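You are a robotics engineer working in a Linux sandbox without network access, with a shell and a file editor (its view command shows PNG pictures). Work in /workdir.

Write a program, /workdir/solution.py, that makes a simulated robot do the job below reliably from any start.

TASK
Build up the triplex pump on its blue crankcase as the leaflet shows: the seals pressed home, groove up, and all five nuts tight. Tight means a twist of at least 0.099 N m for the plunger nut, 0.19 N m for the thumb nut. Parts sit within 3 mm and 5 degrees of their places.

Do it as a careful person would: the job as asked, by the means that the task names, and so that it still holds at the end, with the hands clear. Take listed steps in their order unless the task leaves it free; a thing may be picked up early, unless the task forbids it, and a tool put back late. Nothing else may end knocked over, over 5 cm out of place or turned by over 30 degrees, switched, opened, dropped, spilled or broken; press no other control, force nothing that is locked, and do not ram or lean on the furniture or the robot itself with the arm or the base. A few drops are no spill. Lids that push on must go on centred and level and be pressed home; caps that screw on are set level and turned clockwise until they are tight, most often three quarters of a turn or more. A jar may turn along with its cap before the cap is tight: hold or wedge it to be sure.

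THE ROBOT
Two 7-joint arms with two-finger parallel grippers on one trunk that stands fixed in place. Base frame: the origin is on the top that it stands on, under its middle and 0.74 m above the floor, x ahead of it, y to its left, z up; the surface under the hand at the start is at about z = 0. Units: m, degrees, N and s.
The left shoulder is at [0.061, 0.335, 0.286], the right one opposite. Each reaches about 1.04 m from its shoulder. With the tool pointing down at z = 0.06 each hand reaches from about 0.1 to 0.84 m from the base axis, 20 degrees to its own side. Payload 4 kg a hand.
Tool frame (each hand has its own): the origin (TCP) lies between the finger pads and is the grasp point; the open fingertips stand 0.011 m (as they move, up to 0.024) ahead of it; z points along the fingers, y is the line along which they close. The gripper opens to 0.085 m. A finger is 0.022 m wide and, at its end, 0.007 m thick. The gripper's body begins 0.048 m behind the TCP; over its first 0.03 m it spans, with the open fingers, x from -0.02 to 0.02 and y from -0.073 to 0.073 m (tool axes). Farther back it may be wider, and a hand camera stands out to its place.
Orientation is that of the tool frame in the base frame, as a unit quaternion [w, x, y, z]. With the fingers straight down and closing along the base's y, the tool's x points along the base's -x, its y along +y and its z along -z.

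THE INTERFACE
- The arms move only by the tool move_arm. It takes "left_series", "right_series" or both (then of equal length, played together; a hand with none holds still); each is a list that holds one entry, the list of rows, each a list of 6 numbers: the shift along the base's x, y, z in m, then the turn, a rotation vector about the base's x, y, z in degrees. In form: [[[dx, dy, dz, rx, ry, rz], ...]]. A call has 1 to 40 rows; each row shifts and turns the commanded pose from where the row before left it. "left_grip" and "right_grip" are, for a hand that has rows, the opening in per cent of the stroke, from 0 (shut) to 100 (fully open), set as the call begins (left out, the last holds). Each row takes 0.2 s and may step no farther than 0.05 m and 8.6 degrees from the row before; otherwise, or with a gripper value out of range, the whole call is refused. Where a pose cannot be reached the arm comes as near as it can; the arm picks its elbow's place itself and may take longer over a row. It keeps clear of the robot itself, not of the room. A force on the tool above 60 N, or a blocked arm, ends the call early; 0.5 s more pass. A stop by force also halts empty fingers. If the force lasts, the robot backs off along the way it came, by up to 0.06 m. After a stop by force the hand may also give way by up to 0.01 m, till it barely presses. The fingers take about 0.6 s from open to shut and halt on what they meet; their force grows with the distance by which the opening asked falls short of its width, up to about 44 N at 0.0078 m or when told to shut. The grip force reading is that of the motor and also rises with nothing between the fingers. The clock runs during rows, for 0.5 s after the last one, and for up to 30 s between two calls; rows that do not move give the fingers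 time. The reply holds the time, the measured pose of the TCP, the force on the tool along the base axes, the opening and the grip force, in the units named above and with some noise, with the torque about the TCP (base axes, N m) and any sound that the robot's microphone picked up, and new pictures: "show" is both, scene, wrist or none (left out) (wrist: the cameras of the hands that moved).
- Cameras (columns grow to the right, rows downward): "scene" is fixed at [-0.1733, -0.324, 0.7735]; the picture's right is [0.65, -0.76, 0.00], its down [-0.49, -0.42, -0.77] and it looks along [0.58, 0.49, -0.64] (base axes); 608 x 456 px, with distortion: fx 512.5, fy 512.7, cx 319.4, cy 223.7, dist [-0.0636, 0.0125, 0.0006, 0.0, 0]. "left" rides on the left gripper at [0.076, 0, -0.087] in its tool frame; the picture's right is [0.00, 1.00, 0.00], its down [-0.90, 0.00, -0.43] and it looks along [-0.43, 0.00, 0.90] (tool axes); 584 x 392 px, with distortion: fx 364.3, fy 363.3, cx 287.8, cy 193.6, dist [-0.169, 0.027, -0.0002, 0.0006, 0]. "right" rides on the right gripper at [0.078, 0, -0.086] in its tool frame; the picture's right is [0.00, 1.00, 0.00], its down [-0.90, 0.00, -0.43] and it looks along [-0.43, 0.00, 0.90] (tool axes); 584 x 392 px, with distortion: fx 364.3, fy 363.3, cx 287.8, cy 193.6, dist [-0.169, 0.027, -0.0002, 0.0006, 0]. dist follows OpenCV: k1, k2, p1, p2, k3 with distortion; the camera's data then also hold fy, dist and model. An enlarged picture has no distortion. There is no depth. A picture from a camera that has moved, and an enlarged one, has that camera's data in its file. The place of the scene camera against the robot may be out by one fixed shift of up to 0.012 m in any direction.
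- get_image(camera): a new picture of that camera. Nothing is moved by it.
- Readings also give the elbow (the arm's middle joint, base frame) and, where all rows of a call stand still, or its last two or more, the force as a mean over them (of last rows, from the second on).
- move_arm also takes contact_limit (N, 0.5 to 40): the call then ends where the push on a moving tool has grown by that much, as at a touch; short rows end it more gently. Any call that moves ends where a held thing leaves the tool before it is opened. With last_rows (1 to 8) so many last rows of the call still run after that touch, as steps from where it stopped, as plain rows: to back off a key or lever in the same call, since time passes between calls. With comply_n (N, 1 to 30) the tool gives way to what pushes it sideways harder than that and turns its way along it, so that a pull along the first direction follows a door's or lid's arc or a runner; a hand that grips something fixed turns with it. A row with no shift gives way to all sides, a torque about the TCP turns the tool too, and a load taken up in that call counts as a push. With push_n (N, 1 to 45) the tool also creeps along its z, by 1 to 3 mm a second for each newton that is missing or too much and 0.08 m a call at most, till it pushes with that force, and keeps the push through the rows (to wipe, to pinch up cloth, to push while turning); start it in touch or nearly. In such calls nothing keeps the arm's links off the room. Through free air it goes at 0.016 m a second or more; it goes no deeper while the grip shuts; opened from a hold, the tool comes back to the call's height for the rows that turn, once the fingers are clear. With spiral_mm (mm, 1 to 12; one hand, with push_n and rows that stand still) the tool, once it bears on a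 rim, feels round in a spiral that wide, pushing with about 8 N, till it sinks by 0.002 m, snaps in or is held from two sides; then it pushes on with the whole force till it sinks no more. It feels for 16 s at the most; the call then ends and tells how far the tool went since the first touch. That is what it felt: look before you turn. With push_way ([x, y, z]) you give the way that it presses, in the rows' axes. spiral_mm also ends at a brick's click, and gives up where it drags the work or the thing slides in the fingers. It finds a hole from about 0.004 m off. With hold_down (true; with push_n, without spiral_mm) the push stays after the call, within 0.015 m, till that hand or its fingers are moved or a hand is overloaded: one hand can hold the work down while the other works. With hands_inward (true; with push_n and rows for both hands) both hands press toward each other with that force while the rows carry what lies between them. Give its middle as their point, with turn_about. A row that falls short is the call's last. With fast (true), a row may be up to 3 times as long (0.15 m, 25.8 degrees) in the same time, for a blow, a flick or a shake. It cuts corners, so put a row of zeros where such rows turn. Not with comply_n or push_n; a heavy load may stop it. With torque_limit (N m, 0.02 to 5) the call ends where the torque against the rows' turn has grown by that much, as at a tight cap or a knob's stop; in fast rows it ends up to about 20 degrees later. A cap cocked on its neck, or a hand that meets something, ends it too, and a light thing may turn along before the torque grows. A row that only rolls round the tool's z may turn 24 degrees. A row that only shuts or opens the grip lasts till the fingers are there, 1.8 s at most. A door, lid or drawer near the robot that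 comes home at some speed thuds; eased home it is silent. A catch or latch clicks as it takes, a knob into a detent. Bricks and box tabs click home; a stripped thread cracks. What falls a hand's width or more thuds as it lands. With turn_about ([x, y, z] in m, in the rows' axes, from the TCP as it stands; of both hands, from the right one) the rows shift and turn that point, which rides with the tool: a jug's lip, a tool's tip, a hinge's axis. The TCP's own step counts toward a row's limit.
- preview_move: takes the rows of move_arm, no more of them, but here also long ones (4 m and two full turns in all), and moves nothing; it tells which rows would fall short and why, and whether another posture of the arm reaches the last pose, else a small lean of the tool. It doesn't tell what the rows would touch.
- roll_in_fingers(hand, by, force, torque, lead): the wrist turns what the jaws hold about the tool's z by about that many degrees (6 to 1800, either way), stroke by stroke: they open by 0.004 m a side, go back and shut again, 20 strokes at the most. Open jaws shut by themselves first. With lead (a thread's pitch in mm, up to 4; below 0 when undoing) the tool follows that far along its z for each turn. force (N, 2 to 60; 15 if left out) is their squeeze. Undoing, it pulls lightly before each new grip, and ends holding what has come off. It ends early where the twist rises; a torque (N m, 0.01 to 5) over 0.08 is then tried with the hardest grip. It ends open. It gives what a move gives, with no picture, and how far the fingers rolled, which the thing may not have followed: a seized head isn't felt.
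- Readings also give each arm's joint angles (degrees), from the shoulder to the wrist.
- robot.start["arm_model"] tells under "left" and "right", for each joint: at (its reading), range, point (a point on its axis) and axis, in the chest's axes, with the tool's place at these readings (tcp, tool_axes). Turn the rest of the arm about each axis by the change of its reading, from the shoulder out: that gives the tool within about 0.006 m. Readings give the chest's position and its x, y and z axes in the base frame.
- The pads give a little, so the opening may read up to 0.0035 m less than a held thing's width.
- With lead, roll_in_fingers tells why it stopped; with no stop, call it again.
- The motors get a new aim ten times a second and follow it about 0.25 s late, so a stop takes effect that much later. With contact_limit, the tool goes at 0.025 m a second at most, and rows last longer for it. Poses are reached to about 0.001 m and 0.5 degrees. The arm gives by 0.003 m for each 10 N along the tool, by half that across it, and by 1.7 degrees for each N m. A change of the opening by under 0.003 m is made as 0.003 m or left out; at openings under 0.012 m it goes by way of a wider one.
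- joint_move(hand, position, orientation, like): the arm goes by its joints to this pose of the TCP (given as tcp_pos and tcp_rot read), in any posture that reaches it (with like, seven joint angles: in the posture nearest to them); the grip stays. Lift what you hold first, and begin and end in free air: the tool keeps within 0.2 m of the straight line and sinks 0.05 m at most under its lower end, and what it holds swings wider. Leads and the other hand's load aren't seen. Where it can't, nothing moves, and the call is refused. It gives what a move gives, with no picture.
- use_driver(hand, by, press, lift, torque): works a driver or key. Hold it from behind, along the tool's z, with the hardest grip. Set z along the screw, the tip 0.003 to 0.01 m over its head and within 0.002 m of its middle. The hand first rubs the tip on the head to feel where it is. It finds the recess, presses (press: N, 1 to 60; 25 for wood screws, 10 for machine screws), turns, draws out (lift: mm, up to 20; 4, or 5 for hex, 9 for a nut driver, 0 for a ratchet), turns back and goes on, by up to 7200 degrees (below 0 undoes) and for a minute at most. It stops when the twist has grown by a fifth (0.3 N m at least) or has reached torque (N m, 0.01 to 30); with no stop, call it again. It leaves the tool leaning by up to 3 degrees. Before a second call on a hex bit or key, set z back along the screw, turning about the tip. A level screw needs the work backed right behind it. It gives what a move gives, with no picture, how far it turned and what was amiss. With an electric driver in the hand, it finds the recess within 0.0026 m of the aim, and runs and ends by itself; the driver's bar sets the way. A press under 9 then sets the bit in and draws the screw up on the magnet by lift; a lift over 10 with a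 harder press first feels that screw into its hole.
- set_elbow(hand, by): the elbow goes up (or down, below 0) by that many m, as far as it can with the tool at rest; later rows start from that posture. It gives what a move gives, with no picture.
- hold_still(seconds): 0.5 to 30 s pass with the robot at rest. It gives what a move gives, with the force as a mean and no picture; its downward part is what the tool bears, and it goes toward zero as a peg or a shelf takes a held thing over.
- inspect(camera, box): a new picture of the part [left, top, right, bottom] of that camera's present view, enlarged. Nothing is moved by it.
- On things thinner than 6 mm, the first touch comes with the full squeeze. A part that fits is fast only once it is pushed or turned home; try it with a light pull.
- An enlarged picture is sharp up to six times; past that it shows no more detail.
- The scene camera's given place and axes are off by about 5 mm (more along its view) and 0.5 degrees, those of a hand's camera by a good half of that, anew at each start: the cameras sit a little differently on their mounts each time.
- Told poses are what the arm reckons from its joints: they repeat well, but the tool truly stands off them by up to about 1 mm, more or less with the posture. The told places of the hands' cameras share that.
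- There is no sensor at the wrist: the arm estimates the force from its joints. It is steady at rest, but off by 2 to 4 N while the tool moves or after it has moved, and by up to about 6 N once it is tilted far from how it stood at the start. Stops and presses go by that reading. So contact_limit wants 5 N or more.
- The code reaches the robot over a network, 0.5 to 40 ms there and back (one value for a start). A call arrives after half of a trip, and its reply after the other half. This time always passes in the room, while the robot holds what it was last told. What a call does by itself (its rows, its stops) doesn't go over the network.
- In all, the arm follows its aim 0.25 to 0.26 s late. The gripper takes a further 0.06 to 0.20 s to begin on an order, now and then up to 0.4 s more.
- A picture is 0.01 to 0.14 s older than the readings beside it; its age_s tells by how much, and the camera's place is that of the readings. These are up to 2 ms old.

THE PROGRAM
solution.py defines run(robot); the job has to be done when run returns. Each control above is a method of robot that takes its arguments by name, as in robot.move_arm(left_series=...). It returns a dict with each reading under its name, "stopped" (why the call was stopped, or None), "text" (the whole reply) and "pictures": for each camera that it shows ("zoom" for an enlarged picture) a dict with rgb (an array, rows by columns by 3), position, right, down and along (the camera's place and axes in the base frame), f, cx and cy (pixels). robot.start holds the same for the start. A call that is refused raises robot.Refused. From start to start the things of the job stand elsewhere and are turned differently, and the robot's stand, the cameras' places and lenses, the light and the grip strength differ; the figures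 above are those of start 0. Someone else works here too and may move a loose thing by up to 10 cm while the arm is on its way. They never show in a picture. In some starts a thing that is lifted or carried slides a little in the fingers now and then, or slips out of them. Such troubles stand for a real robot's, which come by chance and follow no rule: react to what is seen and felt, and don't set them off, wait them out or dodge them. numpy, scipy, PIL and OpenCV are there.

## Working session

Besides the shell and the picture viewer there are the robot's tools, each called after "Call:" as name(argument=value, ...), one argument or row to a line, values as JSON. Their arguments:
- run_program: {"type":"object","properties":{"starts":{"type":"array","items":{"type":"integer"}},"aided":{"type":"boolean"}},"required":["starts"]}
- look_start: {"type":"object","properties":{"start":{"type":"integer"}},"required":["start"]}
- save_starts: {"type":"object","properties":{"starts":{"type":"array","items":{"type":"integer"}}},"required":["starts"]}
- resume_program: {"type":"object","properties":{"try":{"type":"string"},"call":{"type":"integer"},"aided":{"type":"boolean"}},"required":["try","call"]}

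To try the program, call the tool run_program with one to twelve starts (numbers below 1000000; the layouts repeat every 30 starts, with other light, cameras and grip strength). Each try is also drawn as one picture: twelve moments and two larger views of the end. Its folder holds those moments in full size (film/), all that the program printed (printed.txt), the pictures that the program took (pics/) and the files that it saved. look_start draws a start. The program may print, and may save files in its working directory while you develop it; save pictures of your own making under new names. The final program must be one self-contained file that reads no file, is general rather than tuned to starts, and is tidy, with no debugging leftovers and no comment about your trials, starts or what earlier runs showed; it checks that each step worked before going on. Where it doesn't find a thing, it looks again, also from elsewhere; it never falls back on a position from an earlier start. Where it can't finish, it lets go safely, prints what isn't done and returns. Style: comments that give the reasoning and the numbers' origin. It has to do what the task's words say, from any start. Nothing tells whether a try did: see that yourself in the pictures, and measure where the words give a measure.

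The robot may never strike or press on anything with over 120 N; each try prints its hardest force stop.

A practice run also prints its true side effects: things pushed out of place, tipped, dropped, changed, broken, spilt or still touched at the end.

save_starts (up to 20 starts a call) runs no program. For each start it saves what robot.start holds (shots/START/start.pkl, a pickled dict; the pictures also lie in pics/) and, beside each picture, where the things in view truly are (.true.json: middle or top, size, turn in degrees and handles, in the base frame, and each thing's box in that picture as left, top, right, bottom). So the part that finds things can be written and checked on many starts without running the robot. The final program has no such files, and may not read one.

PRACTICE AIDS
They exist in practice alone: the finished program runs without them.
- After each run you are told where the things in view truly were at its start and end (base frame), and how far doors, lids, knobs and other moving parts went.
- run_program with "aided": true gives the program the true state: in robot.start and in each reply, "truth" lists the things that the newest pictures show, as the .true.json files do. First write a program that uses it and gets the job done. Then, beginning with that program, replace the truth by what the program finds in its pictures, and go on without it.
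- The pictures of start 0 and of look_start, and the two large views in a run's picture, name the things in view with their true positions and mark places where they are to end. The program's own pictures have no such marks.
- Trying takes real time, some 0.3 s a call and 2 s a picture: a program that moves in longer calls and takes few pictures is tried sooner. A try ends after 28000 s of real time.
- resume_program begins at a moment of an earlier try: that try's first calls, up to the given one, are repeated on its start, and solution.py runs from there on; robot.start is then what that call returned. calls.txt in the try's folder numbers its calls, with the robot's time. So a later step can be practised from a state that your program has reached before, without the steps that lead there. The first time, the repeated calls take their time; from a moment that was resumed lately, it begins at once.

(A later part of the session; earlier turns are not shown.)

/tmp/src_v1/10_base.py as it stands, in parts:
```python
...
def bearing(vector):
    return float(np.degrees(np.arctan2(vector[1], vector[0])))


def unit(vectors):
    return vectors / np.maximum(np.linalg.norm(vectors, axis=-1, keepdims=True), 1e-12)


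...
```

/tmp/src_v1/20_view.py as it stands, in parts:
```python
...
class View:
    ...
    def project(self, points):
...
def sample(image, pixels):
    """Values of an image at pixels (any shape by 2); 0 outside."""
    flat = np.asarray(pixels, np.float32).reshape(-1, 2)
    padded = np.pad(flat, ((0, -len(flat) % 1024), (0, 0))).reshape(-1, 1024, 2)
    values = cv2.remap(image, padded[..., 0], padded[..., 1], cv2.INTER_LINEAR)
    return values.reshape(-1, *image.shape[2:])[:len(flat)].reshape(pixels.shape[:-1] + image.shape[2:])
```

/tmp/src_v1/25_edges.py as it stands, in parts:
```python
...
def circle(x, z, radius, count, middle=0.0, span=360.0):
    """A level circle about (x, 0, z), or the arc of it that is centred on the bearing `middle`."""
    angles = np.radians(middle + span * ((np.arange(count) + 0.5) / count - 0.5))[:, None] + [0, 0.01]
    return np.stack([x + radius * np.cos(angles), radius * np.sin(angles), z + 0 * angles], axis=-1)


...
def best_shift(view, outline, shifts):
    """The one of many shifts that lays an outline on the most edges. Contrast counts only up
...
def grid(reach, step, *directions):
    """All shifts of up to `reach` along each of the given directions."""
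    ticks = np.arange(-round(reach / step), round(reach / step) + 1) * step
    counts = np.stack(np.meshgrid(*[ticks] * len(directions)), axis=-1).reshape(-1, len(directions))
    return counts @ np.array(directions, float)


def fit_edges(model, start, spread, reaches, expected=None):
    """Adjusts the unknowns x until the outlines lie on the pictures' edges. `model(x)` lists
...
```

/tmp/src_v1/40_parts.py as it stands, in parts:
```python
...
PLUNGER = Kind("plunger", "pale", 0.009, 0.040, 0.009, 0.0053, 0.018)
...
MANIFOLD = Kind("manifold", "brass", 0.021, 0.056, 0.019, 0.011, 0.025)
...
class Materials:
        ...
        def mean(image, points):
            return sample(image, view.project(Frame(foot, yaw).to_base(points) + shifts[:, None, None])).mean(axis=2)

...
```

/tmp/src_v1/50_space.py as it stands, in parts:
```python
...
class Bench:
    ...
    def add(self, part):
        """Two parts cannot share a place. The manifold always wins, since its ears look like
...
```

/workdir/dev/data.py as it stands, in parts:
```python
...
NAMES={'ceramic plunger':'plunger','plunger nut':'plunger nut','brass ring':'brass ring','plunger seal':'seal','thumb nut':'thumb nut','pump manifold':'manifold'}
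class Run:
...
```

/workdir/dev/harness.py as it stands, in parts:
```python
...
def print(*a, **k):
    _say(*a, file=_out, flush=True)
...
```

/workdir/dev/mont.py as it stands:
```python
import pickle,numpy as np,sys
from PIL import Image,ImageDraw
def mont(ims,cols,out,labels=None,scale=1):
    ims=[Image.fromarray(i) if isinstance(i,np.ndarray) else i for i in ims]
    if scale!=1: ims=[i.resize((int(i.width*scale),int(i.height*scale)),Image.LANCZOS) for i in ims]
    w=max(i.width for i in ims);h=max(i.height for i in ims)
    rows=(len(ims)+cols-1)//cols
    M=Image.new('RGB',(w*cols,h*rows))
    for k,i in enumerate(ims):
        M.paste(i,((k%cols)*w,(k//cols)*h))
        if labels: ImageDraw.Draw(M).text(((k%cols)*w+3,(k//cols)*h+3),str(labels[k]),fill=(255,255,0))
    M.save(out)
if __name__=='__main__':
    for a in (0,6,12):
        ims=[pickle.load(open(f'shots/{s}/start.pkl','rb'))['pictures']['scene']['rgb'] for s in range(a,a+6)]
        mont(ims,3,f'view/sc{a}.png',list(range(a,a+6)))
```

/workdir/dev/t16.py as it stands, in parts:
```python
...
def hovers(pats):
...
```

```bash
cd /workdir && cut -c1-220 runs/012_start0/debug.txt | head -120; ls start0/pics view
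```

```text
   #1 move_ r1 t1.8 p[0.3765 0.015  0.3587] F[0.  0.  0.1] Tz0.0 w0.0852 q[ 48  21   1  70   0  88 133] 
   #2 move_ r3 t2.9 p[ 0.3166 -0.0505  0.3793] F[ 0.9  0.2 -0.7] Tz-0.12 w0.0852 q[ 47   9   0  84   0  87 133] 
   #3 joint r t10.2 p[0.1794 0.0723 0.9862] F[ 0.9 -0.4 -0.8] Tz0.19 w0.0852 q[ 71 -15  -1  62  -4  28   3] 
   #4 move_ l1 t10.9 p[0.4513 0.4485 0.4   ] F[-0.3 -0.1  0.2] Tz0.0 w0.0852 q[   6   14   31   75   -7   93 -156] 
   #5 move_ l1 t11.7 p[0.4234 0.4398 0.3806] F[-0.8  1.4 -0.2] Tz0.0 w0.0852 q[   8    9   30   84   -4   88 -158] 
   #6 joint l t13.8 p[0.3394 0.2019 0.31  ] F[-1.6  1.7 -0.8] Tz-0.11 w0.0852 q[  31    0    6  106    0   74 -139] 
   #8 move_ l8 t16.3 p[0.3459 0.2118 0.207 ] F[-2.3  2.1 -0.4] Tz-0.1 w0.0852 q[  23    8    1  119    0   54 -137] 
   #10 move_ l17 t20.2 p[0.4009 0.1885 0.2069] F[-1.6  1.8  0.3] Tz-0.06 w0.0852 q[ 13  16 -12 109   4  56 -46] 
   #12 move_ l17 t24.2 p[0.3735 0.136  0.2067] F[ 0.   2.  -1.6] Tz-0.04 w0.0852 q[  5  18 -34 108  12  57  30] 
   #14 move_ l17 t28.1 p[0.3233 0.1676 0.207 ] F[-2.1  2.7 -0.8] Tz-0.05 w0.0852 q[-18  16 -60 117  17  56 119] 
case 0.7507786154747009 [0.3615 0.17   0.    ] 90.10845514404787 [-3.0232  1.2732  5.5195  0.0878  1.1759  2.0638] 0.7941463414634147
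   #16 move_ l16 t33.9 p[0.3611 0.1693 0.1651] F[-2.   1.6 -1. ] Tz0.04 w0.0852 q[ -1  20 -36 117  15  48  46] 
refit [ 0.3614  0.1702 -0.    ] 90.13369180106075 90.10845514404787
   #18 move_ l15 t37.5 p[ 0.4897 -0.0822  0.31  ] F[-1.9  1.5 -1.6] Tz0.39 w0.0852 q[ 10  46 -47  56   3  80  75] 
   #20 move_ l11 t40.4 p[ 0.2455 -0.1163  0.3097] F[-0.7  2.3  0.6] Tz0.2 w0.0852 q[ 23  43 -58  70   5  86  92] 
   #22 set_e l t42.9 p[ 0.2455 -0.1162  0.3099] F[ 0.8  2.5 -2.7] Tz0.23 w0.0852 q[ 43  32 -14  70 -21  89 112] 
   #23 move_ l12 t45.8 p[0.1621 0.1695 0.3097] F[-2.3  1.6 -1.4] Tz0.13 w0.0852 q[ 22  -7  -9 116 -16  85 137] 
   #25 move_ l19 t50.3 p[0.1899 0.4697 0.3099] F[-1.7  2.2  0.9] Tz0.07 w0.0852 q[-20 -12  42 117  -9  82 124] 
   #27 move_ l11 t53.2 p[0.4218 0.5089 0.3098] F[-3.6  1.6  0.2] Tz0.15 w0.0852 q[-16  14  41 101 -39  79 114] 
   #29 move_ l12 t56.3 p[0.4615 0.2255 0.3098] F[-2.   3.5 -1.2] Tz0.23 w0.0852 q[  9  16  21  96 -35  78 112] 
   #31 move_ l27 t63.3 p[0.3971 0.4206 0.1122] F[-0.3  1.5 -0.5] Tz0.02 w0.0336 q[  7  24  30 122 -19  39 -15] 
locate plunger [0.3866 0.4096 0.    ] 5.094366579166334e-14 moved [-0.7784  0.5443  0.0083] score 0.9705378413200378 share 0.5825242718446602 230.0 0.0
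   #34 move_ l16 t67.7 p[0.3862 0.4092 0.0417] F[-0.9  2.3 -1.2] Tz0.18 w0.0336 q[  2  33  22 128 -29  24  -7] 
   #35 move_ l1 t68.8 p[0.3862 0.4092 0.0417] F[-0.8  2.6 -0.9] Tz0.18 w0.0176 q[  2  33  22 128 -29  24  -7] 
   #36 move_ l3 t69.9 p[0.3862 0.4091 0.0812] F[-2.1  2.7 -2.2] Tz-0.1 w0.0176 q[  7  27  28 126 -24  32 -12] 
   #37 move_ l25 t75.4 p[0.3618 0.1308 0.1757] F[-1.9  1.3 -0.8] Tz-0.06 w0.0176 q[ 31  17  -3 113   1  50  55] 
hold plunger [ 0.4944  0.     41.692 ] -0.05 -> [-1.3401 -0.4132 43.568 ] 1.84 share 0.5825242718446602
   #40 move_ l40 t84.0 p[0.3608 0.1308 0.0898] F[-1.8  2.2  0.4] Tz-0.15 w0.0176 q[ 31  27  -3 120   3  33  54] stopped in row 40 (left hand): the force on the tool changed by as much as was asked; the commanded pose now
lowered plunger -0.04 high 0.1
   #41 move_ l1 t84.9 p[0.3607 0.1308 0.0897] F[-1.3  2.7 -0.3] Tz-0.16 w0.0344 q[ 31  27  -3 120   3  33  54] 
   #42 move_ l5 t86.4 p[0.3618 0.1303 0.1653] F[-1.5  3.6  0. ] Tz-0.04 w0.0344 q[ 30  18  -5 114   2  48  55] 
   #45 move_ l19 t90.8 p[0.2947 0.3667 0.1103] F[-0.6  1.9  0.8] Tz0.12 w0.0344 q[ 10  17  24 134 -10  39  12] 
locate plunger [0.2791 0.3637 0.    ] 0.0 moved [ 0.468  -0.4808  0.0035] score 0.9675815105438232 share 0.46601941747572817 190.0 8.0
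   #48 move_ l16 t95.1 p[0.279  0.364  0.0411] F[-0.6  1.3 -0.4] Tz0.08 w0.0344 q[  2  29  15 140 -20  21  21] 
   #49 move_ l1 t96.2 p[0.279  0.3639 0.042 ] F[-1.9  1.5 -0.4] Tz0.19 w0.018 q[  2  28  15 140 -20  21  21] 
   #50 move_ l3 t97.3 p[0.2789 0.364  0.0811] F[-0.7  1.9 -0.6] Tz0.03 w0.018 q[  7  21  21 138 -14  30  15] 
   #51 move_ l9 t99.7 p[0.3612 0.4708 0.0914] F[-2.3 -0.4 -1.7] Tz0.17 w0.018 q[ -7  29  22 119 -12  43  27] 
hold plunger [ 5.7454  0.     41.6017] 7.83 -> [ 3.972   0.4356 42.8873] 9.53 share 0.6893203883495146
   #54 move_ l4 t101.0 p[0.3613 0.4707 0.0558] F[-0.8  0.4 -0.1] Tz0.0 w0.018 q[ -9  33  20 120 -14  37  29] 
   #55 move_ l21 t104.7 p[0.3616 0.4712 0.042 ] F[-0.9  0.4  0. ] Tz-0.01 w0.018 q[ -9  35  20 120 -16  34  31] stopped in row 16 (left hand): the force on the tool changed by as much as was asked; the commanded pose now
set down [0.9001 0.9841 0.0519]
   #56 move_ l1 t105.8 p[0.3616 0.4712 0.0419] F[-0.9  0.2 -0.4] Tz-0.01 w0.0336 q[ -9  35  20 120 -16  34  31] 
   #57 move_ l3 t106.9 p[0.3613 0.4703 0.092 ] F[-1.7  0.  -1.4] Tz0.01 w0.0336 q[ -6  29  23 119 -12  43  28] 
   #58 move_ l7 t108.8 p[0.3748 0.4754 0.1127] F[-1.3  1.7 -0.7] Tz-0.19 w0.0336 q[ -6  23  25 122 -16  38  21] 
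locate plunger [ 0.3616  0.4709 -0.    ] -5.727895082429487e-12 moved [-0.3014 -0.5485 -0.016 ] score 1.0 share 0.5145631067961165 200.0 0.0
   #61 move_ l16 t113.1 p[0.3613 0.4703 0.0424] F[-1.   1.8 -0.5] Tz0.04 w0.0336 q[-12  32  17 128 -23  23  28] 
   #62 move_ l1 t114.0 p[0.3613 0.4702 0.0423] F[-1.2  1.7 -0.2] Tz0.02 w0.0176 q[-12  32  17 128 -23  23  28] 
   #63 move_ l3 t115.1 p[0.3615 0.471  0.0824] F[-1.1  1.8 -1.5] Tz0.04 w0.0176 q[ -8  26  22 126 -18  31  24] 
   #64 move_ l21 t119.8 p[0.3616 0.17   0.1762] F[-3.2  2.  -1.5] Tz-0.04 w0.0176 q[ 24  14  -4 117   1  49  61] 
hold plunger [ 0.5156 -0.     42.3182] -0.04 -> [-1.616  -0.1898 44.3348] 2.03 share 0.6116504854368932
   #67 move_ l40 t128.4 p[0.3608 0.1706 0.0903] F[-0.9  1.   0.5] Tz0.01 w0.0176 q[ 25  25  -4 124   3  32  60] stopped in row 40 (left hand): the force on the tool changed by as much as was asked; the commanded pose now
lowered plunger 0.0 high -0.0
   #68 move_ l1 t129.6 p[0.3612 0.1703 0.0903] F[-1.8  0.9 -0.2] Tz-0.06 w0.0344 q[ 25  25  -4 124   3  32  60] 
   #69 move_ l4 t130.9 p[0.3622 0.1699 0.1658] F[-0.9  2.3 -1.2] Tz-0.09 w0.0344 q[ 24  16  -5 118   2  47  60] 
   #72 move_ l18 t135.1 p[0.2529 0.3067 0.1082] F[-1.   1.2 -1.4] Tz-0.02 w0.0344 q[ 16  19  14 134  -7  44   4] 
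locate plunger [ 0.2336  0.3073 -0.    ] -2.9161588494212536e-12 moved [-0.5643  0.1865 -0.0033] score 0.9778742790222168 share 0.5339805825242718 180.0 16.0
   #75 move_ l16 t139.4 p[0.2368 0.307  0.0423] F[-0.8  1.9 -0.2] Tz-0.01 w0.0344 q[ 13  30  11 141 -14  26  11] 
   #76 move_ l1 t140.6 p[0.2368 0.307  0.0423] F[-0.9  1.6 -0.4] Tz-0.02 w0.0172 q[ 13  30  11 141 -14  26  11] 
   #77 move_ l3 t141.7 p[0.2375 0.3071 0.0827] F[-2.1  1.2 -1.3] Tz-0.01 w0.0172 q[ 16  22  15 139 -10  36   7] 
   #78 move_ l11 t144.4 p[0.3645 0.4697 0.0921] F[-0.2  1.6 -1.3] Tz-0.04 w0.0172 q[ -6  33  20 111  -6  52  28] 
hold plunger [ 8.5456 -0.     41.5565] 15.98 -> [ 8.8561 -0.0575 42.34  ] 17.08 share 0.8252427184466019
   #81 move_ l4 t145.8 p[0.3642 0.4694 0.0573] F[-1.3  2.5  0.1] Tz0.0 w0.0172 q[ -7  37  19 113  -7  47  29] 
   #82 move_ l21 t149.4 p[0.3646 0.4701 0.0425] F[-1.4  2.  -0.2] Tz-0.07 w0.0172 q[ -7  39  18 113  -8  44  29] stopped in row 16 (left hand): the force on the tool changed by as much as was asked; the commanded pose no
set down [ 0.6441 -0.1157  0.2454]
   #83 move_ l1 t150.5 p[0.3646 0.4701 0.0425] F[-1.4  1.9 -0.5] Tz-0.07 w0.0344 q[ -7  39  18 113  -8  44  29] 
   #84 move_ l3 t151.6 p[0.3645 0.4699 0.0928] F[-1.2  2.3 -1.4] Tz-0.01 w0.0344 q[ -6  33  20 111  -5  52  28] 
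   #85 move_ l9 t153.9 p[0.3749 0.475  0.1123] F[-1.1  1.6  0. ] Tz-0.15 w0.0344 q[ -8  23  22 122 -14  37  20] 
locate plunger [ 0.363   0.4697 -0.    ] 1.2225301327112427e-11 moved [-0.3338 -0.7076 -0.012 ] score 1.0 share 0.5242718446601942 200.0 0.0
   #88 move_ l16 t158.2 p[0.3632 0.4695 0.0418] F[-1.7  0.9  0. ] Tz-0.04 w0.0344 q[-14  32  15 128 -21  23  26] 
   #89 move_ l1 t159.3 p[0.3632 0.4695 0.0417] F[-1.6  0.9  0. ] Tz-0.04 w0.018 q[-14  32  15 128 -21  23  26] 
   #90 move_ l3 t160.4 p[0.3634 0.4695 0.0817] F[-2.4  2.1 -0.8] Tz0.02 w0.018 q[-10  26  20 126 -17  30  22] 
   #91 move_ l21 t165.1 p[0.3611 0.2095 0.1762] F[-1.4  1.8 -0.5] Tz0.11 w0.0176 q[ 18  12  -4 120   1  48  67] 
hold plunger [-0.1124 -0.     41.7124] -0.02 -> [-2.4981 -0.4474 43.7884] 1.83 share 0.5533980582524272
   #94 move_ l40 t173.7 p[0.3606 0.2097 0.0895] F[-1.6  0.7  1.1] Tz0.12 w0.0176 q[ 18  24  -4 127   3  30  65] stopped in row 40 (left hand): the force on the tool changed by as much as was asked; the commanded pose now
lowered plunger 0.04 high -0.2
   #95 move_ l1 t174.9 p[0.3606 0.2097 0.0894] F[-1.5  0.6  0.4] Tz0.12 w0.0344 q[ 18  24  -4 127   3  30  65] 
   #96 move_ l5 t176.4 p[0.3616 0.2101 0.1651] F[-2.5  2.9  0.1] Tz-0.05 w0.0344 q[ 17  14  -6 121   2  45  66] 
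   #99 move_ l21 t181.2 p[0.3135 0.4364 0.0984] F[-0.7  1.4  0.5] Tz-0.01 w0.0316 q[ -8  18  18 135 -12  28  17] 
locate plunger nut [0.3001 0.431  0.    ] 1.4996368595551052e-13 moved [0.836  0.0641 0.0106] score 0.9793300628662109 share 0.4827586206896552 200.0 0.0
   #102 move_ l16 t185.5 p[0.3011 0.4312 0.0281] F[-1.   2.1 -0.3] Tz-0.01 w0.0316 q[-19  30   6 141 -21   9  24] 
   #103 move_ l1 t186.6 p[0.3007 0.4311 0.0277] F[-0.9  1.9 -0.5] Tz-0.01 w0.016 q[-19  30   6 141 -21   9  24] 
   #104 move_ l3 t187.7 p[0.3009 0.4311 0.068 ] F[-2.   1.4 -1.9] Tz-0.11 w0.016 q[-12  22  14 139 -16  19  21] 
   #105 move_ l21 t192.5 p[0.3619 0.1293 0.1622] F[-2.4  0.  -1.1] Tz-0.04 w0.016 q[ 27  19  -8 114   3  47  53] 
hold plunger nut [-0.6541 -0.     27.6879] -0.09 -> [-0.9865 -0.7142 25.0939] -1.63 share 0.5402298850574713
   #108 move_ l23 t197.2 p[0.3605 0.1296 0.1233] F[-4.   1.9  0.9] Tz0.06 w0.016 q[ 28  23  -7 118   4  40  52] stopped in row 21 (left hand): the force on the tool changed by as much as was asked; the commanded pose now
lowered plunger nut -0.04 high 0.6
   #109 roll_ l t254.9 p[0.3605 0.1303 0.12  ] F[-1.5  0.2 -1.4] Tz0.05 w0.0248 q[ 12  26 -28 118  18  40  39]  fingers rolled: 720.0 strokes: 6
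   #110 move_ l1 t255.6 p[0.3607 0.1303 0.1213] F[-0.7  0.2 -1. ] Tz0.0 w0.0248 q[ 12  26 -28 118  18  41  39] 
   #111 roll_ l t313.0 p[0.3603 0.1299 0.119 ] F[-1.4  0.6  2. ] Tz-0.01 w0.0248 q[ 12  26 -28 118  19  40  37]  fingers rolled: 720.0 strokes: 6
   #112 move_ l1 t313.7 p[0.3607 0.1298 0.119 ] F[-0.7  0.1  0.5] Tz-0.04 w0.0248 q[ 12  26 -29 118  19  41  38] 
   #113 roll_ l t378.0 p[0.3607 0.1304 0.1157] F[-1.6  1.  -0.7] Tz0.02 w0.0248 q[ 12  27 -29 118  20  41  37] the twist at the wrist rose to the torque asked for fingers rolled: 710.0 strokes: 7
screwed 5.972222222222222
   #114 move_ l3 t379.1 p[0.3603 0.1304 0.2502] F[-1.9  0.9 -0.9] Tz-0.1 w0.0248 q[  6  14 -34 105   9  64  48] 
   #115 joint l t381.3 p[0.3604 0.1305 0.2502] F[-2.3  2.  -1.7] Tz0.03 w0.0248 q[ 32  11  -2 105   0  64  56] 
   #116 move_ l5 t382.8 p[0.3611 0.1305 0.1642] F[-3.3  1.6  0.3] Tz-0.12 w0.0248 q[ 31  18  -3 114   1  48  56] 
   #119 move_ l23 t388.2 p[0.38   0.3778 0.0978] F[-2.1  1.9  0.2] Tz-0.05 w0.0316 q[ 14  24  30 127 -21  34  -9] 
locate plunger nut [0.3689 0.3673 0.    ] 3.8229593497296623e-14 moved [ 0.9325 -0.106   0.0056] score 0.9830557703971863 share 0.5402298850574713 220.0 0.0
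   #122 move_ l16 t392.5 p[0.3689 0.3677 0.0278] F[-1.2  2.7 -0.2] Tz0.03 w0.0316 q[  6  33  18 132 -32  18  -1] 
   #123 move_ l1 t393.6 p[0.3689 0.3677 0.0277] F[-1.2  2.7 -0.2] Tz0.03 w0.016 q[  6  33  18 132 -32  18  -1] 
   #124 move_ l3 t394.7 p[0.3687 0.367  0.0679] F[-1.   1.6 -0.2] Tz-0.1 w0.016 q[ 12  27  25 131 -26  27  -6] 
   #125 move_ l24 t400.1 p[0.3612 0.1702 0.1613] F[-1.5  3.2  0.4] Tz0.08 w0.016 q[ 32  16   5 118  -2  46  65] 
hold plunger nut [-0.3121  0.     27.6933] -0.15 -> [-0.3424 -0.7322 24.7828] -1.94 share 0.5632183908045977
   #128 move_ l23 t404.8 p[0.3606 0.17   0.1232] F[-1.2  1.8  0.6] Tz0.12 w0.016 q[ 31  20   4 122  -3  38  66] stopped in row 21 (left hand): the force on the tool changed by as much as was asked; the commanded pose now
lowered plunger nut 0.0 high 0.5
   #129 roll_ l t462.5 p[0.3608 0.1703 0.1204] F[-1.8  1.8  1. ] Tz0.14 w0.0248 q[  3  24 -32 121  19  40  43]  fingers rolled: 720.0 strokes: 6
   #130 move_ l1 t463.2 p[0.3604 0.1698 0.1212] F[-1.1  0.8 -0.4] Tz0.06 w0.0248 q[  4  24 -31 121  19  39  42] 
   #131 roll_ l t521.1 p[0.3601 0.1698 0.1187] F[-1.9  1.7 -0.5] Tz0.3 w0.0248 q[  4  24 -32 122  21  38  41]  fingers rolled: 720.0 strokes: 6
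   #132 move_ l1 t521.9 p[0.3614 0.1703 0.1181] F[-1.4  1.2  1.1] Tz0.21 w0.0248 q[  3  25 -32 121  21  39  41] 
   #133 roll_ l t579.5 p[0.3607 0.1702 0.1154] F[-2.1  0.7  1. ] Tz0.15 w0.0248 q[  4  25 -31 121  21  39  41]  fingers rolled: 720.0 strokes: 6
   #134 move_ l1 t580.2 p[0.3603 0.1704 0.1163] F[-2.5  1.   0.3] Tz0.16 w0.0248 q[  4  25 -31 122  21  39  41] 
   #135 roll_ l t591.8 p[0.3604 0.1704 0.1161] F[-1.5  1.  -1.3] Tz0.24 w0.0248 q[  0  26 -37 122  25  40  57] the twist at the wrist rose to the torque asked for fingers rolled: 12.0 strokes: 2
screwed 6.033333333333333
   #136 move_ l3 t592.9 p[0.36   0.1701 0.25  ] F[-1.6  1.7  0. ] Tz0.05 w0.0248 q[-10  12 -45 108  10  63  71] 
   #137 joint l t595.6 p[0.3602 0.1704 0.2502] F[-2.9  1.9  0.3] Tz0.11 w0.0248 q[ 26   8  -2 109   0  63  62] 
   #138 move_ l5 t597.1 p[0.3618 0.1702 0.1649] F[-1.4  0.9  0.4] Tz0.02 w0.0248 q[ 26  16  -2 118   1  47  61] 
   #141 move_ l11 t600.1 p[0.4905 0.2989 0.0983] F[-2.1  0.6 -0.2] Tz0.38 w0.0316 q[ 11  32  10 106  -8  42  54] 
locate plunger nut [0.4807 0.3115 0.    ] -5.864601382657621e-12 moved [-0.2464  0.8685  0.0015] score 0.9900616407394409 share 0.5632183908045977 130.0 0.0
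   #144 move_ l16 t604.4 p[0.4806 0.3118 0.0274] F[-0.9  2.7  0.2] Tz0.15 w0.0316 q[  7  40   7 111  -9  30  57] 
   #145 move_ l1 t605.5 p[0.4807 0.3118 0.0275] F[-0.9  2.7  0.4] Tz0.14 w0.0156 q[  7  39   7 111  -9  30  57] 
   #146 move_ l3 t606.6 p[0.4806 0.3117 0.0674] F[-1.2  2.5  0.4] Tz0.13 w0.0156 q[  8  34   8 110  -8  36  55] 
start0/pics:
000_left.json
000_left.png
000_right.json
000_right.png
000_scene.json
000_scene.png

view:
013_zoom.png
017_zoom.png
a.png
b.png
dist.png
sc0.png
sc12.png
sc6.png
```

```bash
cd /workdir && python3 dev/t16.py && cp view/a.png view/b.png && python3 -c "
import sys;sys.path[:0]=['dev']
from mont import *
mont([Image.open('start0/pics/000_scene.png').convert('RGB'),Image.open('start0/pics/000_right.png').convert('RGB')],2,'view/a.png')"
```

```text
(no output)
```

View /workdir/view/b.png

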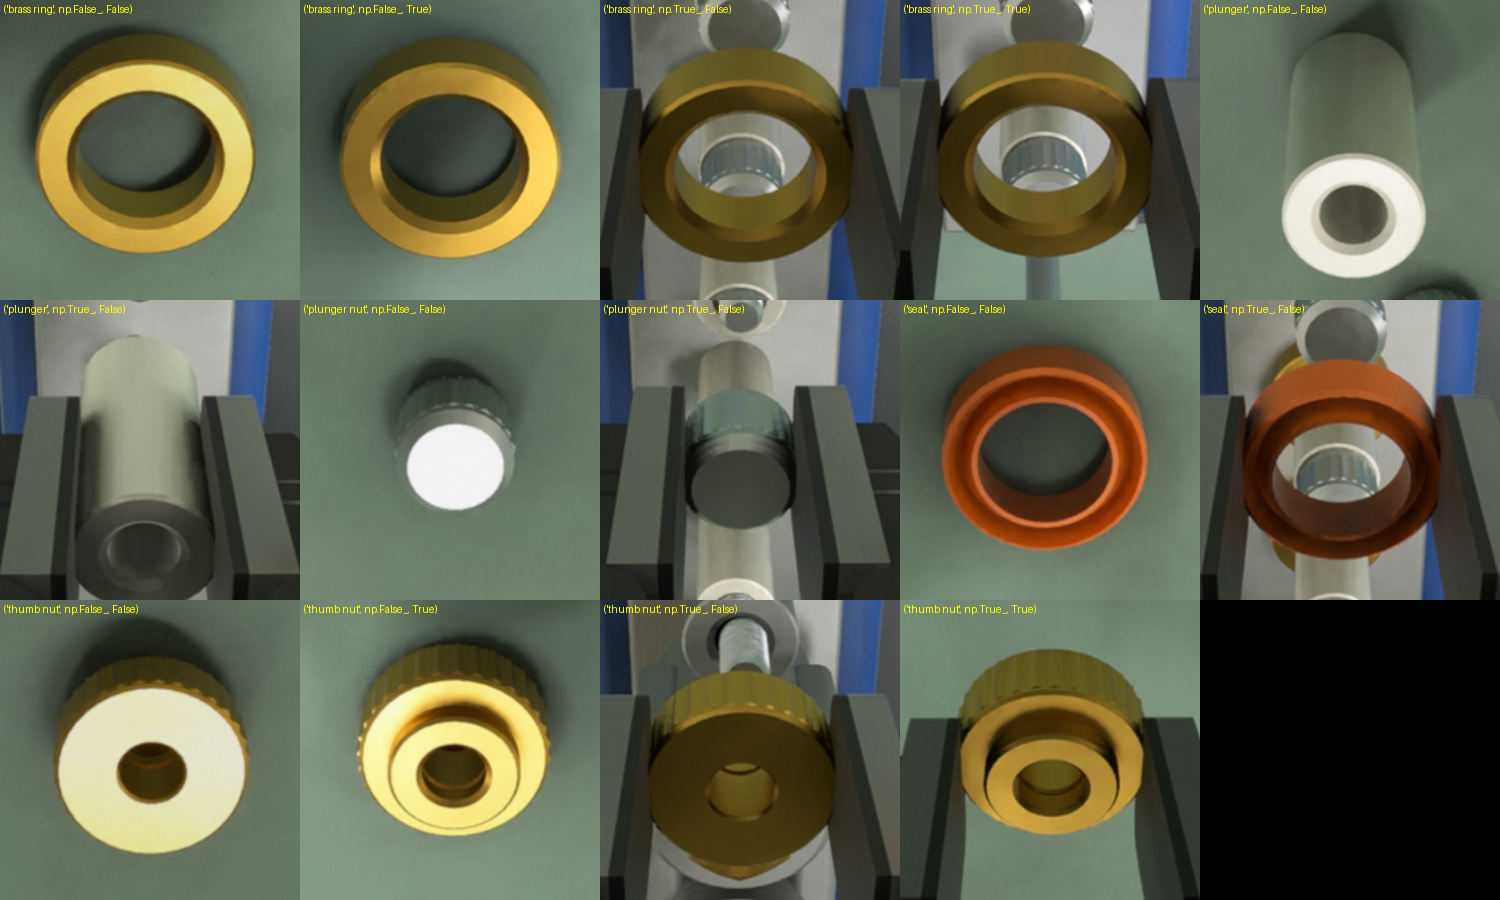

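View /workdir/view/a.png

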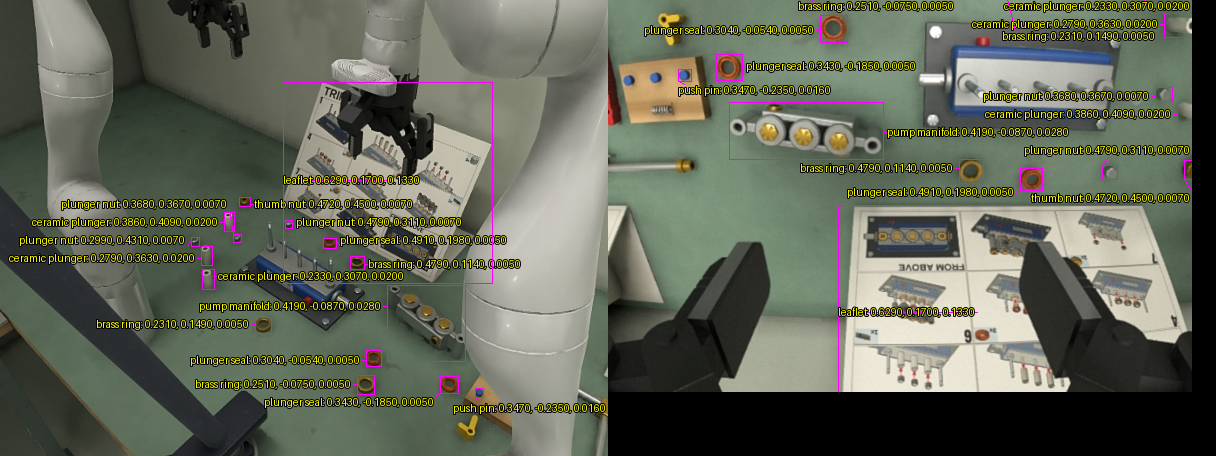

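```bash
cd /workdir && python3 - <<'E'
import sys;sys.path[:0]=['dev']
from data import *
r=Run('012_start4')
seen=set()
for i,(n,a,o) in enumerate(r.log):
    for t in o.get('truth',[]):
        if t['name'] in NAMES and (t['name'] not in seen or 45<t['tilt']<135 and 'L' not in seen):
            seen.add(t['name']); 
            if 45<t['tilt']<135: seen.add('L')
            print(i,t)
E
cat > dev/t17.py <<'E'
# (r,z) edge-energy maps per kind
from t16 import *
TOP={'plunger':[(.009,.0395),(.0055,.04)],'plunger nut':[(.0066,.013)],'brass ring':[(.0146,.010),(.0109,.010)],'seal':[(.014,.009),(.0092,.009),(.010,.009)],'thumb nut':[(.0123,.014),(.0046,.014)]}
FL={'thumb nut':[(.008,.014),(.0053,.014)]}
acc={}
for r,v,kind,t,held in hovers(['012_start*']):
    if kind is MANIFOLD or held or t['centre'][2]>.03: continue
    fl=t['tilt']>90 and kind.name in FL
    c=np.array(t['centre'])*[1,1,0]
    o=np.vstack([circle(0,z,rr,60) for rr,z in (FL if fl else TOP)[kind.name]])
    s,_=best_shift(v,o+c,grid(.003,.0002,(1,0,0),(0,1,0)))
    x,sh=fit_edges(lambda x:[(v,o+c+[x[0],x[1],0])],s[:2],[.003,.003],(3,2,1.5));c=c+[*x,0]
    rs=np.arange(.003,kind.radius+.002,.0001);zs=np.r_[np.arange(-.002,.016,.0001)] if kind is not PLUNGER else np.r_[np.arange(-.002,.004,.0001),np.arange(.032,.042,.0001)]
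    b=bearing(v.eye-c);maps=[]
    for mid in (b,b+180):
        a=np.radians(mid+np.linspace(-85,85,50))
        def P(dr,da=0): return v.project(c+np.stack(np.broadcast_arrays((rs[None,:,None]+dr)*np.cos(a+da),(rs[None,:,None]+dr)*np.sin(a+da),zs[:,None,None]),-1))
        p=P(0);n=unit(P(0,.01)-p)[...,::-1]*[-1,1]
        maps.append(np.tanh(np.linalg.norm(sample(v.soft,p+n)-sample(v.soft,p-n),axis=-1)/15).mean(-1))
    acc.setdefault((kind.name,fl),[]).append((rs,zs,np.array(maps)));
    print(kind.name,(x*1000).round(1),round(sh,2),end='; ')
from scipy.ndimage import maximum_filter
print()
for k,L in acc.items():
    rs,zs,_=L[0];M=np.mean([m for _,_,m in L],0)
    for nm,m in (('near',M[0]),('far',M[1]),('both',M.mean(0))):
        I,J=np.nonzero((m>=maximum_filter(m,(9,5)))&(m>.33));o=np.argsort(-m[I,J])[:9]
        print(k,len(L),nm,*[f"({rs[J[q]]*1000:.1f},{zs[I[q]]*1000:.1f}):{m[I[q],J[q]]:.2f}" for q in o])
E
python3 dev/t17.py
```

```text
0 {'name': 'ceramic plunger', 'centre': [0.171, -0.36, 0.02], 'size': [0.018, 0.018, 0.04], 'yaw': -25.0, 'tilt': 0, 'foot_top_z': [0.0, 0.04]}
0 {'name': 'brass ring', 'centre': [0.598, -0.273, 0.005], 'size': [0.03, 0.03, 0.01], 'yaw': -108.0, 'tilt': 0, 'foot_top_z': [0.0, 0.01]}
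0 {'name': 'pump manifold', 'centre': [0.676, -0.395, 0.028], 'size': [0.176, 0.05, 0.056], 'yaw': -49.0, 'tilt': 0, 'foot_top_z': [0.0, 0.056]}
0 {'name': 'plunger nut', 'centre': [0.35, -0.464, 0.007], 'size': [0.016, 0.016, 0.013], 'yaw': -121.0, 'tilt': 0, 'foot_top_z': [0.0, 0.013]}
0 {'name': 'plunger seal', 'centre': [0.293, -0.353, 0.005], 'size': [0.028, 0.028, 0.009], 'yaw': 113.0, 'tilt': 0, 'foot_top_z': [0.0, 0.009]}
0 {'name': 'thumb nut', 'centre': [0.195, 0.071, 0.007], 'size': [0.026, 0.026, 0.014], 'yaw': -156.0, 'tilt': 0, 'foot_top_z': [0.0, 0.014]}
194 {'name': 'brass ring', 'centre': [0.563, -0.235, 0.015], 'size': [0.03, 0.03, 0.01], 'yaw': -55.0, 'tilt': 86, 'foot_top_z': [-0.001, 0.032]}
plunger [0.5 0.3] 0.54; plunger [-0.3  0.5] 0.64; plunger [ 0.3 -0.2] 0.58; plunger [0.1 0.4] 0.57; plunger [-0.1  0.5] 0.57; plunger nut [ 0.6 -0.4] 1.0; plunger nut [ 0.3 -0.2] 1.0; plunger nut [1.1 0.7] 1.0; brass ring [1.2 0. ] 0.54; brass ring [0.3 0. ] 0.49; brass ring [ 0.7 -0.1] 0.47; brass ring [1.2 0.5] 0.53; seal [0.8 0.4] 0.6; seal [2.1 1.3] 0.58; seal [1.4 0.8] 0.61; thumb nut [0.1 0. ] 0.38; thumb nut [ 0.1 -0.7] 0.36; thumb nut [1.8 2.8] 0.23; thumb nut [3.  2.2] 0.36; plunger [-0.9 -0.1] 0.58; plunger [-1.   0.5] 0.61; plunger [-1. -1.] 0.56; plunger [-1.4 -0.3] 0.42; plunger [-0.9  1. ] 0.54; plunger nut [-1.2 -1. ] 1.0; plunger nut [-1.3 -0.5] 1.0; plunger nut [ 0.8 -0.3] 0.98; brass ring [-0.8  0.4] 0.62; brass ring [-1.1  0.5] 0.61; brass ring [-0.7  0.1] 0.55; brass ring [-1.3 -0.2] 0.77; brass ring [-0.5 -0.8] 0.5; seal [-0.9  0.2] 0.52; seal [0.6 0.6] 0.62; seal [-0.5  0.4] 0.55; thumb nut [-1.2 -0.9] 0.3; thumb nut [-1.4 -0.2] 0.31; plunger [-0.6 -0.9] 0.58; plunger [-1.  -1.1] 0.57; plunger [-2.1 -1.2] 0.46; plunger [-1.1 -0.5] 0.57; plunger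 nut [-0.9  0.3] 0.82; plunger nut [-0.8 -1.3] 1.0; plunger nut [-0.6  1.2] 1.0; plunger nut [-0.6 -0. ] 0.93; brass ring [-0.6  0.4] 0.63; brass ring [-0.   0.4] 0.61; brass ring [-0.9  0.1] 0.7; seal [-0.7 -0.1] 0.56; seal [-1.  -0.2] 0.54; plunger [0.4 0.3] 0.57; plunger [ 1.4 -0.7] 0.47; plunger [ 0.3 -0.1] 0.37; plunger [0.1 0.5] 0.57; plunger nut [ 1.6 -0.8] 1.0; plunger nut [0.5 0.4] 1.0; plunger nut [-0.   0.3] 1.0; brass ring [0.9 0.7] 0.61; brass ring [0.  0.4] 0.64; brass ring [ 1.7 -0.1] 0.5; brass ring [0.6 0.6] 0.61; brass ring [0.2 0.7] 0.66; brass ring [ 0.3 -0. ] 0.66; 
('plunger', False) 18 near (4.2,38.9):0.99 (9.1,39.6):0.98 (9.0,-0.1):0.87 (5.4,40.5):0.77 (8.5,40.0):0.70
('plunger', False) 18 far (4.4,39.0):0.99 (4.1,39.4):0.99 (9.1,39.6):0.98 (5.4,40.1):0.77 (9.3,33.4):0.37 (8.4,32.0):0.36 (3.9,33.6):0.35
('plunger', False) 18 both (4.4,39.1):0.99 (9.1,39.6):0.98 (5.3,40.3):0.76 (9.1,0.1):0.51 (6.7,34.7):0.46 (7.5,36.4):0.45 (6.3,35.5):0.43 (5.5,32.3):0.38
('plunger nut', False) 13 near (6.6,13.2):0.94 (8.0,11.3):0.84 (8.3,9.9):0.78 (8.1,0.6):0.68 (3.1,-1.6):0.60 (4.5,1.4):0.58 (4.9,2.3):0.58 (9.0,2.8):0.51 (8.7,0.3):0.50
('plunger nut', False) 13 far (6.5,13.1):1.00 (8.4,9.3):0.69
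('plunger nut', False) 13 both (6.5,13.0):0.97 (8.3,9.8):0.73 (7.7,10.5):0.72 (8.1,0.6):0.46 (9.9,6.3):0.39 (9.0,2.9):0.38 (3.0,-2.0):0.37 (8.6,0.1):0.37 (3.8,0.0):0.37
('brass ring', False) 18 near (10.8,10.0):0.97 (9.6,8.7):0.97 (15.1,9.6):0.96 (14.6,10.2):0.93 (15.0,0.8):0.78 (5.4,-2.0):0.58
('brass ring', False) 18 far (14.6,9.9):0.99 (9.6,1.4):0.96 (9.6,8.7):0.95 (10.8,9.9):0.94 (11.0,5.9):0.71 (4.1,11.4):0.62 (3.1,13.1):0.62 (15.6,-2.0):0.46 (15.9,1.0):0.45
('brass ring', False) 18 both (15.0,9.3):0.97 (9.6,8.7):0.96 (14.6,10.1):0.96 (10.8,9.9):0.95 (8.2,4.1):0.73 (10.6,-0.9):0.65 (9.2,2.3):0.62 (14.7,-0.3):0.57 (12.5,3.3):0.56
('seal', False) 8 near (9.2,9.0):1.00 (10.1,9.1):1.00 (14.1,8.5):0.99 (13.3,9.4):0.97 (8.8,5.9):0.95 (10.2,11.6):0.94 (14.1,0.6):0.91 (11.7,5.8):0.89 (12.4,7.8):0.87
('seal', False) 8 far (10.1,9.2):1.00 (9.2,9.2):1.00 (14.1,8.4):0.99 (13.5,8.9):0.98 (11.6,6.7):0.94 (10.6,6.3):0.94 (8.6,12.1):0.93 (9.3,1.3):0.93 (12.1,4.3):0.84
('seal', False) 8 both (9.2,9.2):1.00 (10.1,9.1):1.00 (14.1,8.4):0.99 (13.3,9.5):0.97 (9.6,10.4):0.96 (9.7,7.8):0.96 (11.8,6.0):0.91 (14.0,0.4):0.86 (11.4,4.8):0.85
('thumb nut', False) 4 near (4.6,13.4):1.00 (12.6,13.7):1.00 (13.3,4.6):0.89 (13.4,13.5):0.78 (13.3,12.8):0.78 (11.1,-1.0):0.65 (7.0,-2.0):0.52 (7.4,-0.7):0.52 (8.7,2.0):0.52
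('thumb nut', False) 4 far (4.7,13.8):1.00 (12.7,13.5):1.00 (3.0,5.5):0.71 (3.2,6.4):0.70 (3.0,3.3):0.61 (3.0,1.5):0.44 (12.4,-1.9):0.35
('thumb nut', False) 4 both (4.7,13.8):1.00 (12.6,13.7):1.00 (13.2,12.5):0.86 (13.4,4.9):0.54 (3.0,10.1):0.53 (14.9,9.2):0.52 (11.5,-0.2):0.48 (12.0,1.0):0.47 (12.6,2.4):0.45
('thumb nut', True) 2 near (8.1,14.0):0.97 (8.0,13.5):0.97 (8.4,14.5):0.97 (6.5,10.4):0.91 (6.1,9.2):0.90 (12.7,15.8):0.87 (12.2,15.8):0.86 (3.0,15.8):0.85 (3.9,4.2):0.85
('thumb nut', True) 2 far (4.3,15.8):0.91 (12.4,15.4):0.91 (4.7,15.2):0.91 (5.9,15.9):0.68 (8.6,7.7):0.65 (13.2,12.3):0.64 (13.4,11.1):0.64 (8.6,8.9):0.63 (7.9,8.8):0.63
('thumb nut', True) 2 both (12.2,15.8):0.88 (12.5,15.2):0.87 (7.0,10.4):0.75 (7.3,11.1):0.74 (7.9,12.4):0.74 (8.2,13.8):0.73 (5.7,13.3):0.72 (4.9,5.2):0.68 (6.5,14.8):0.67
```

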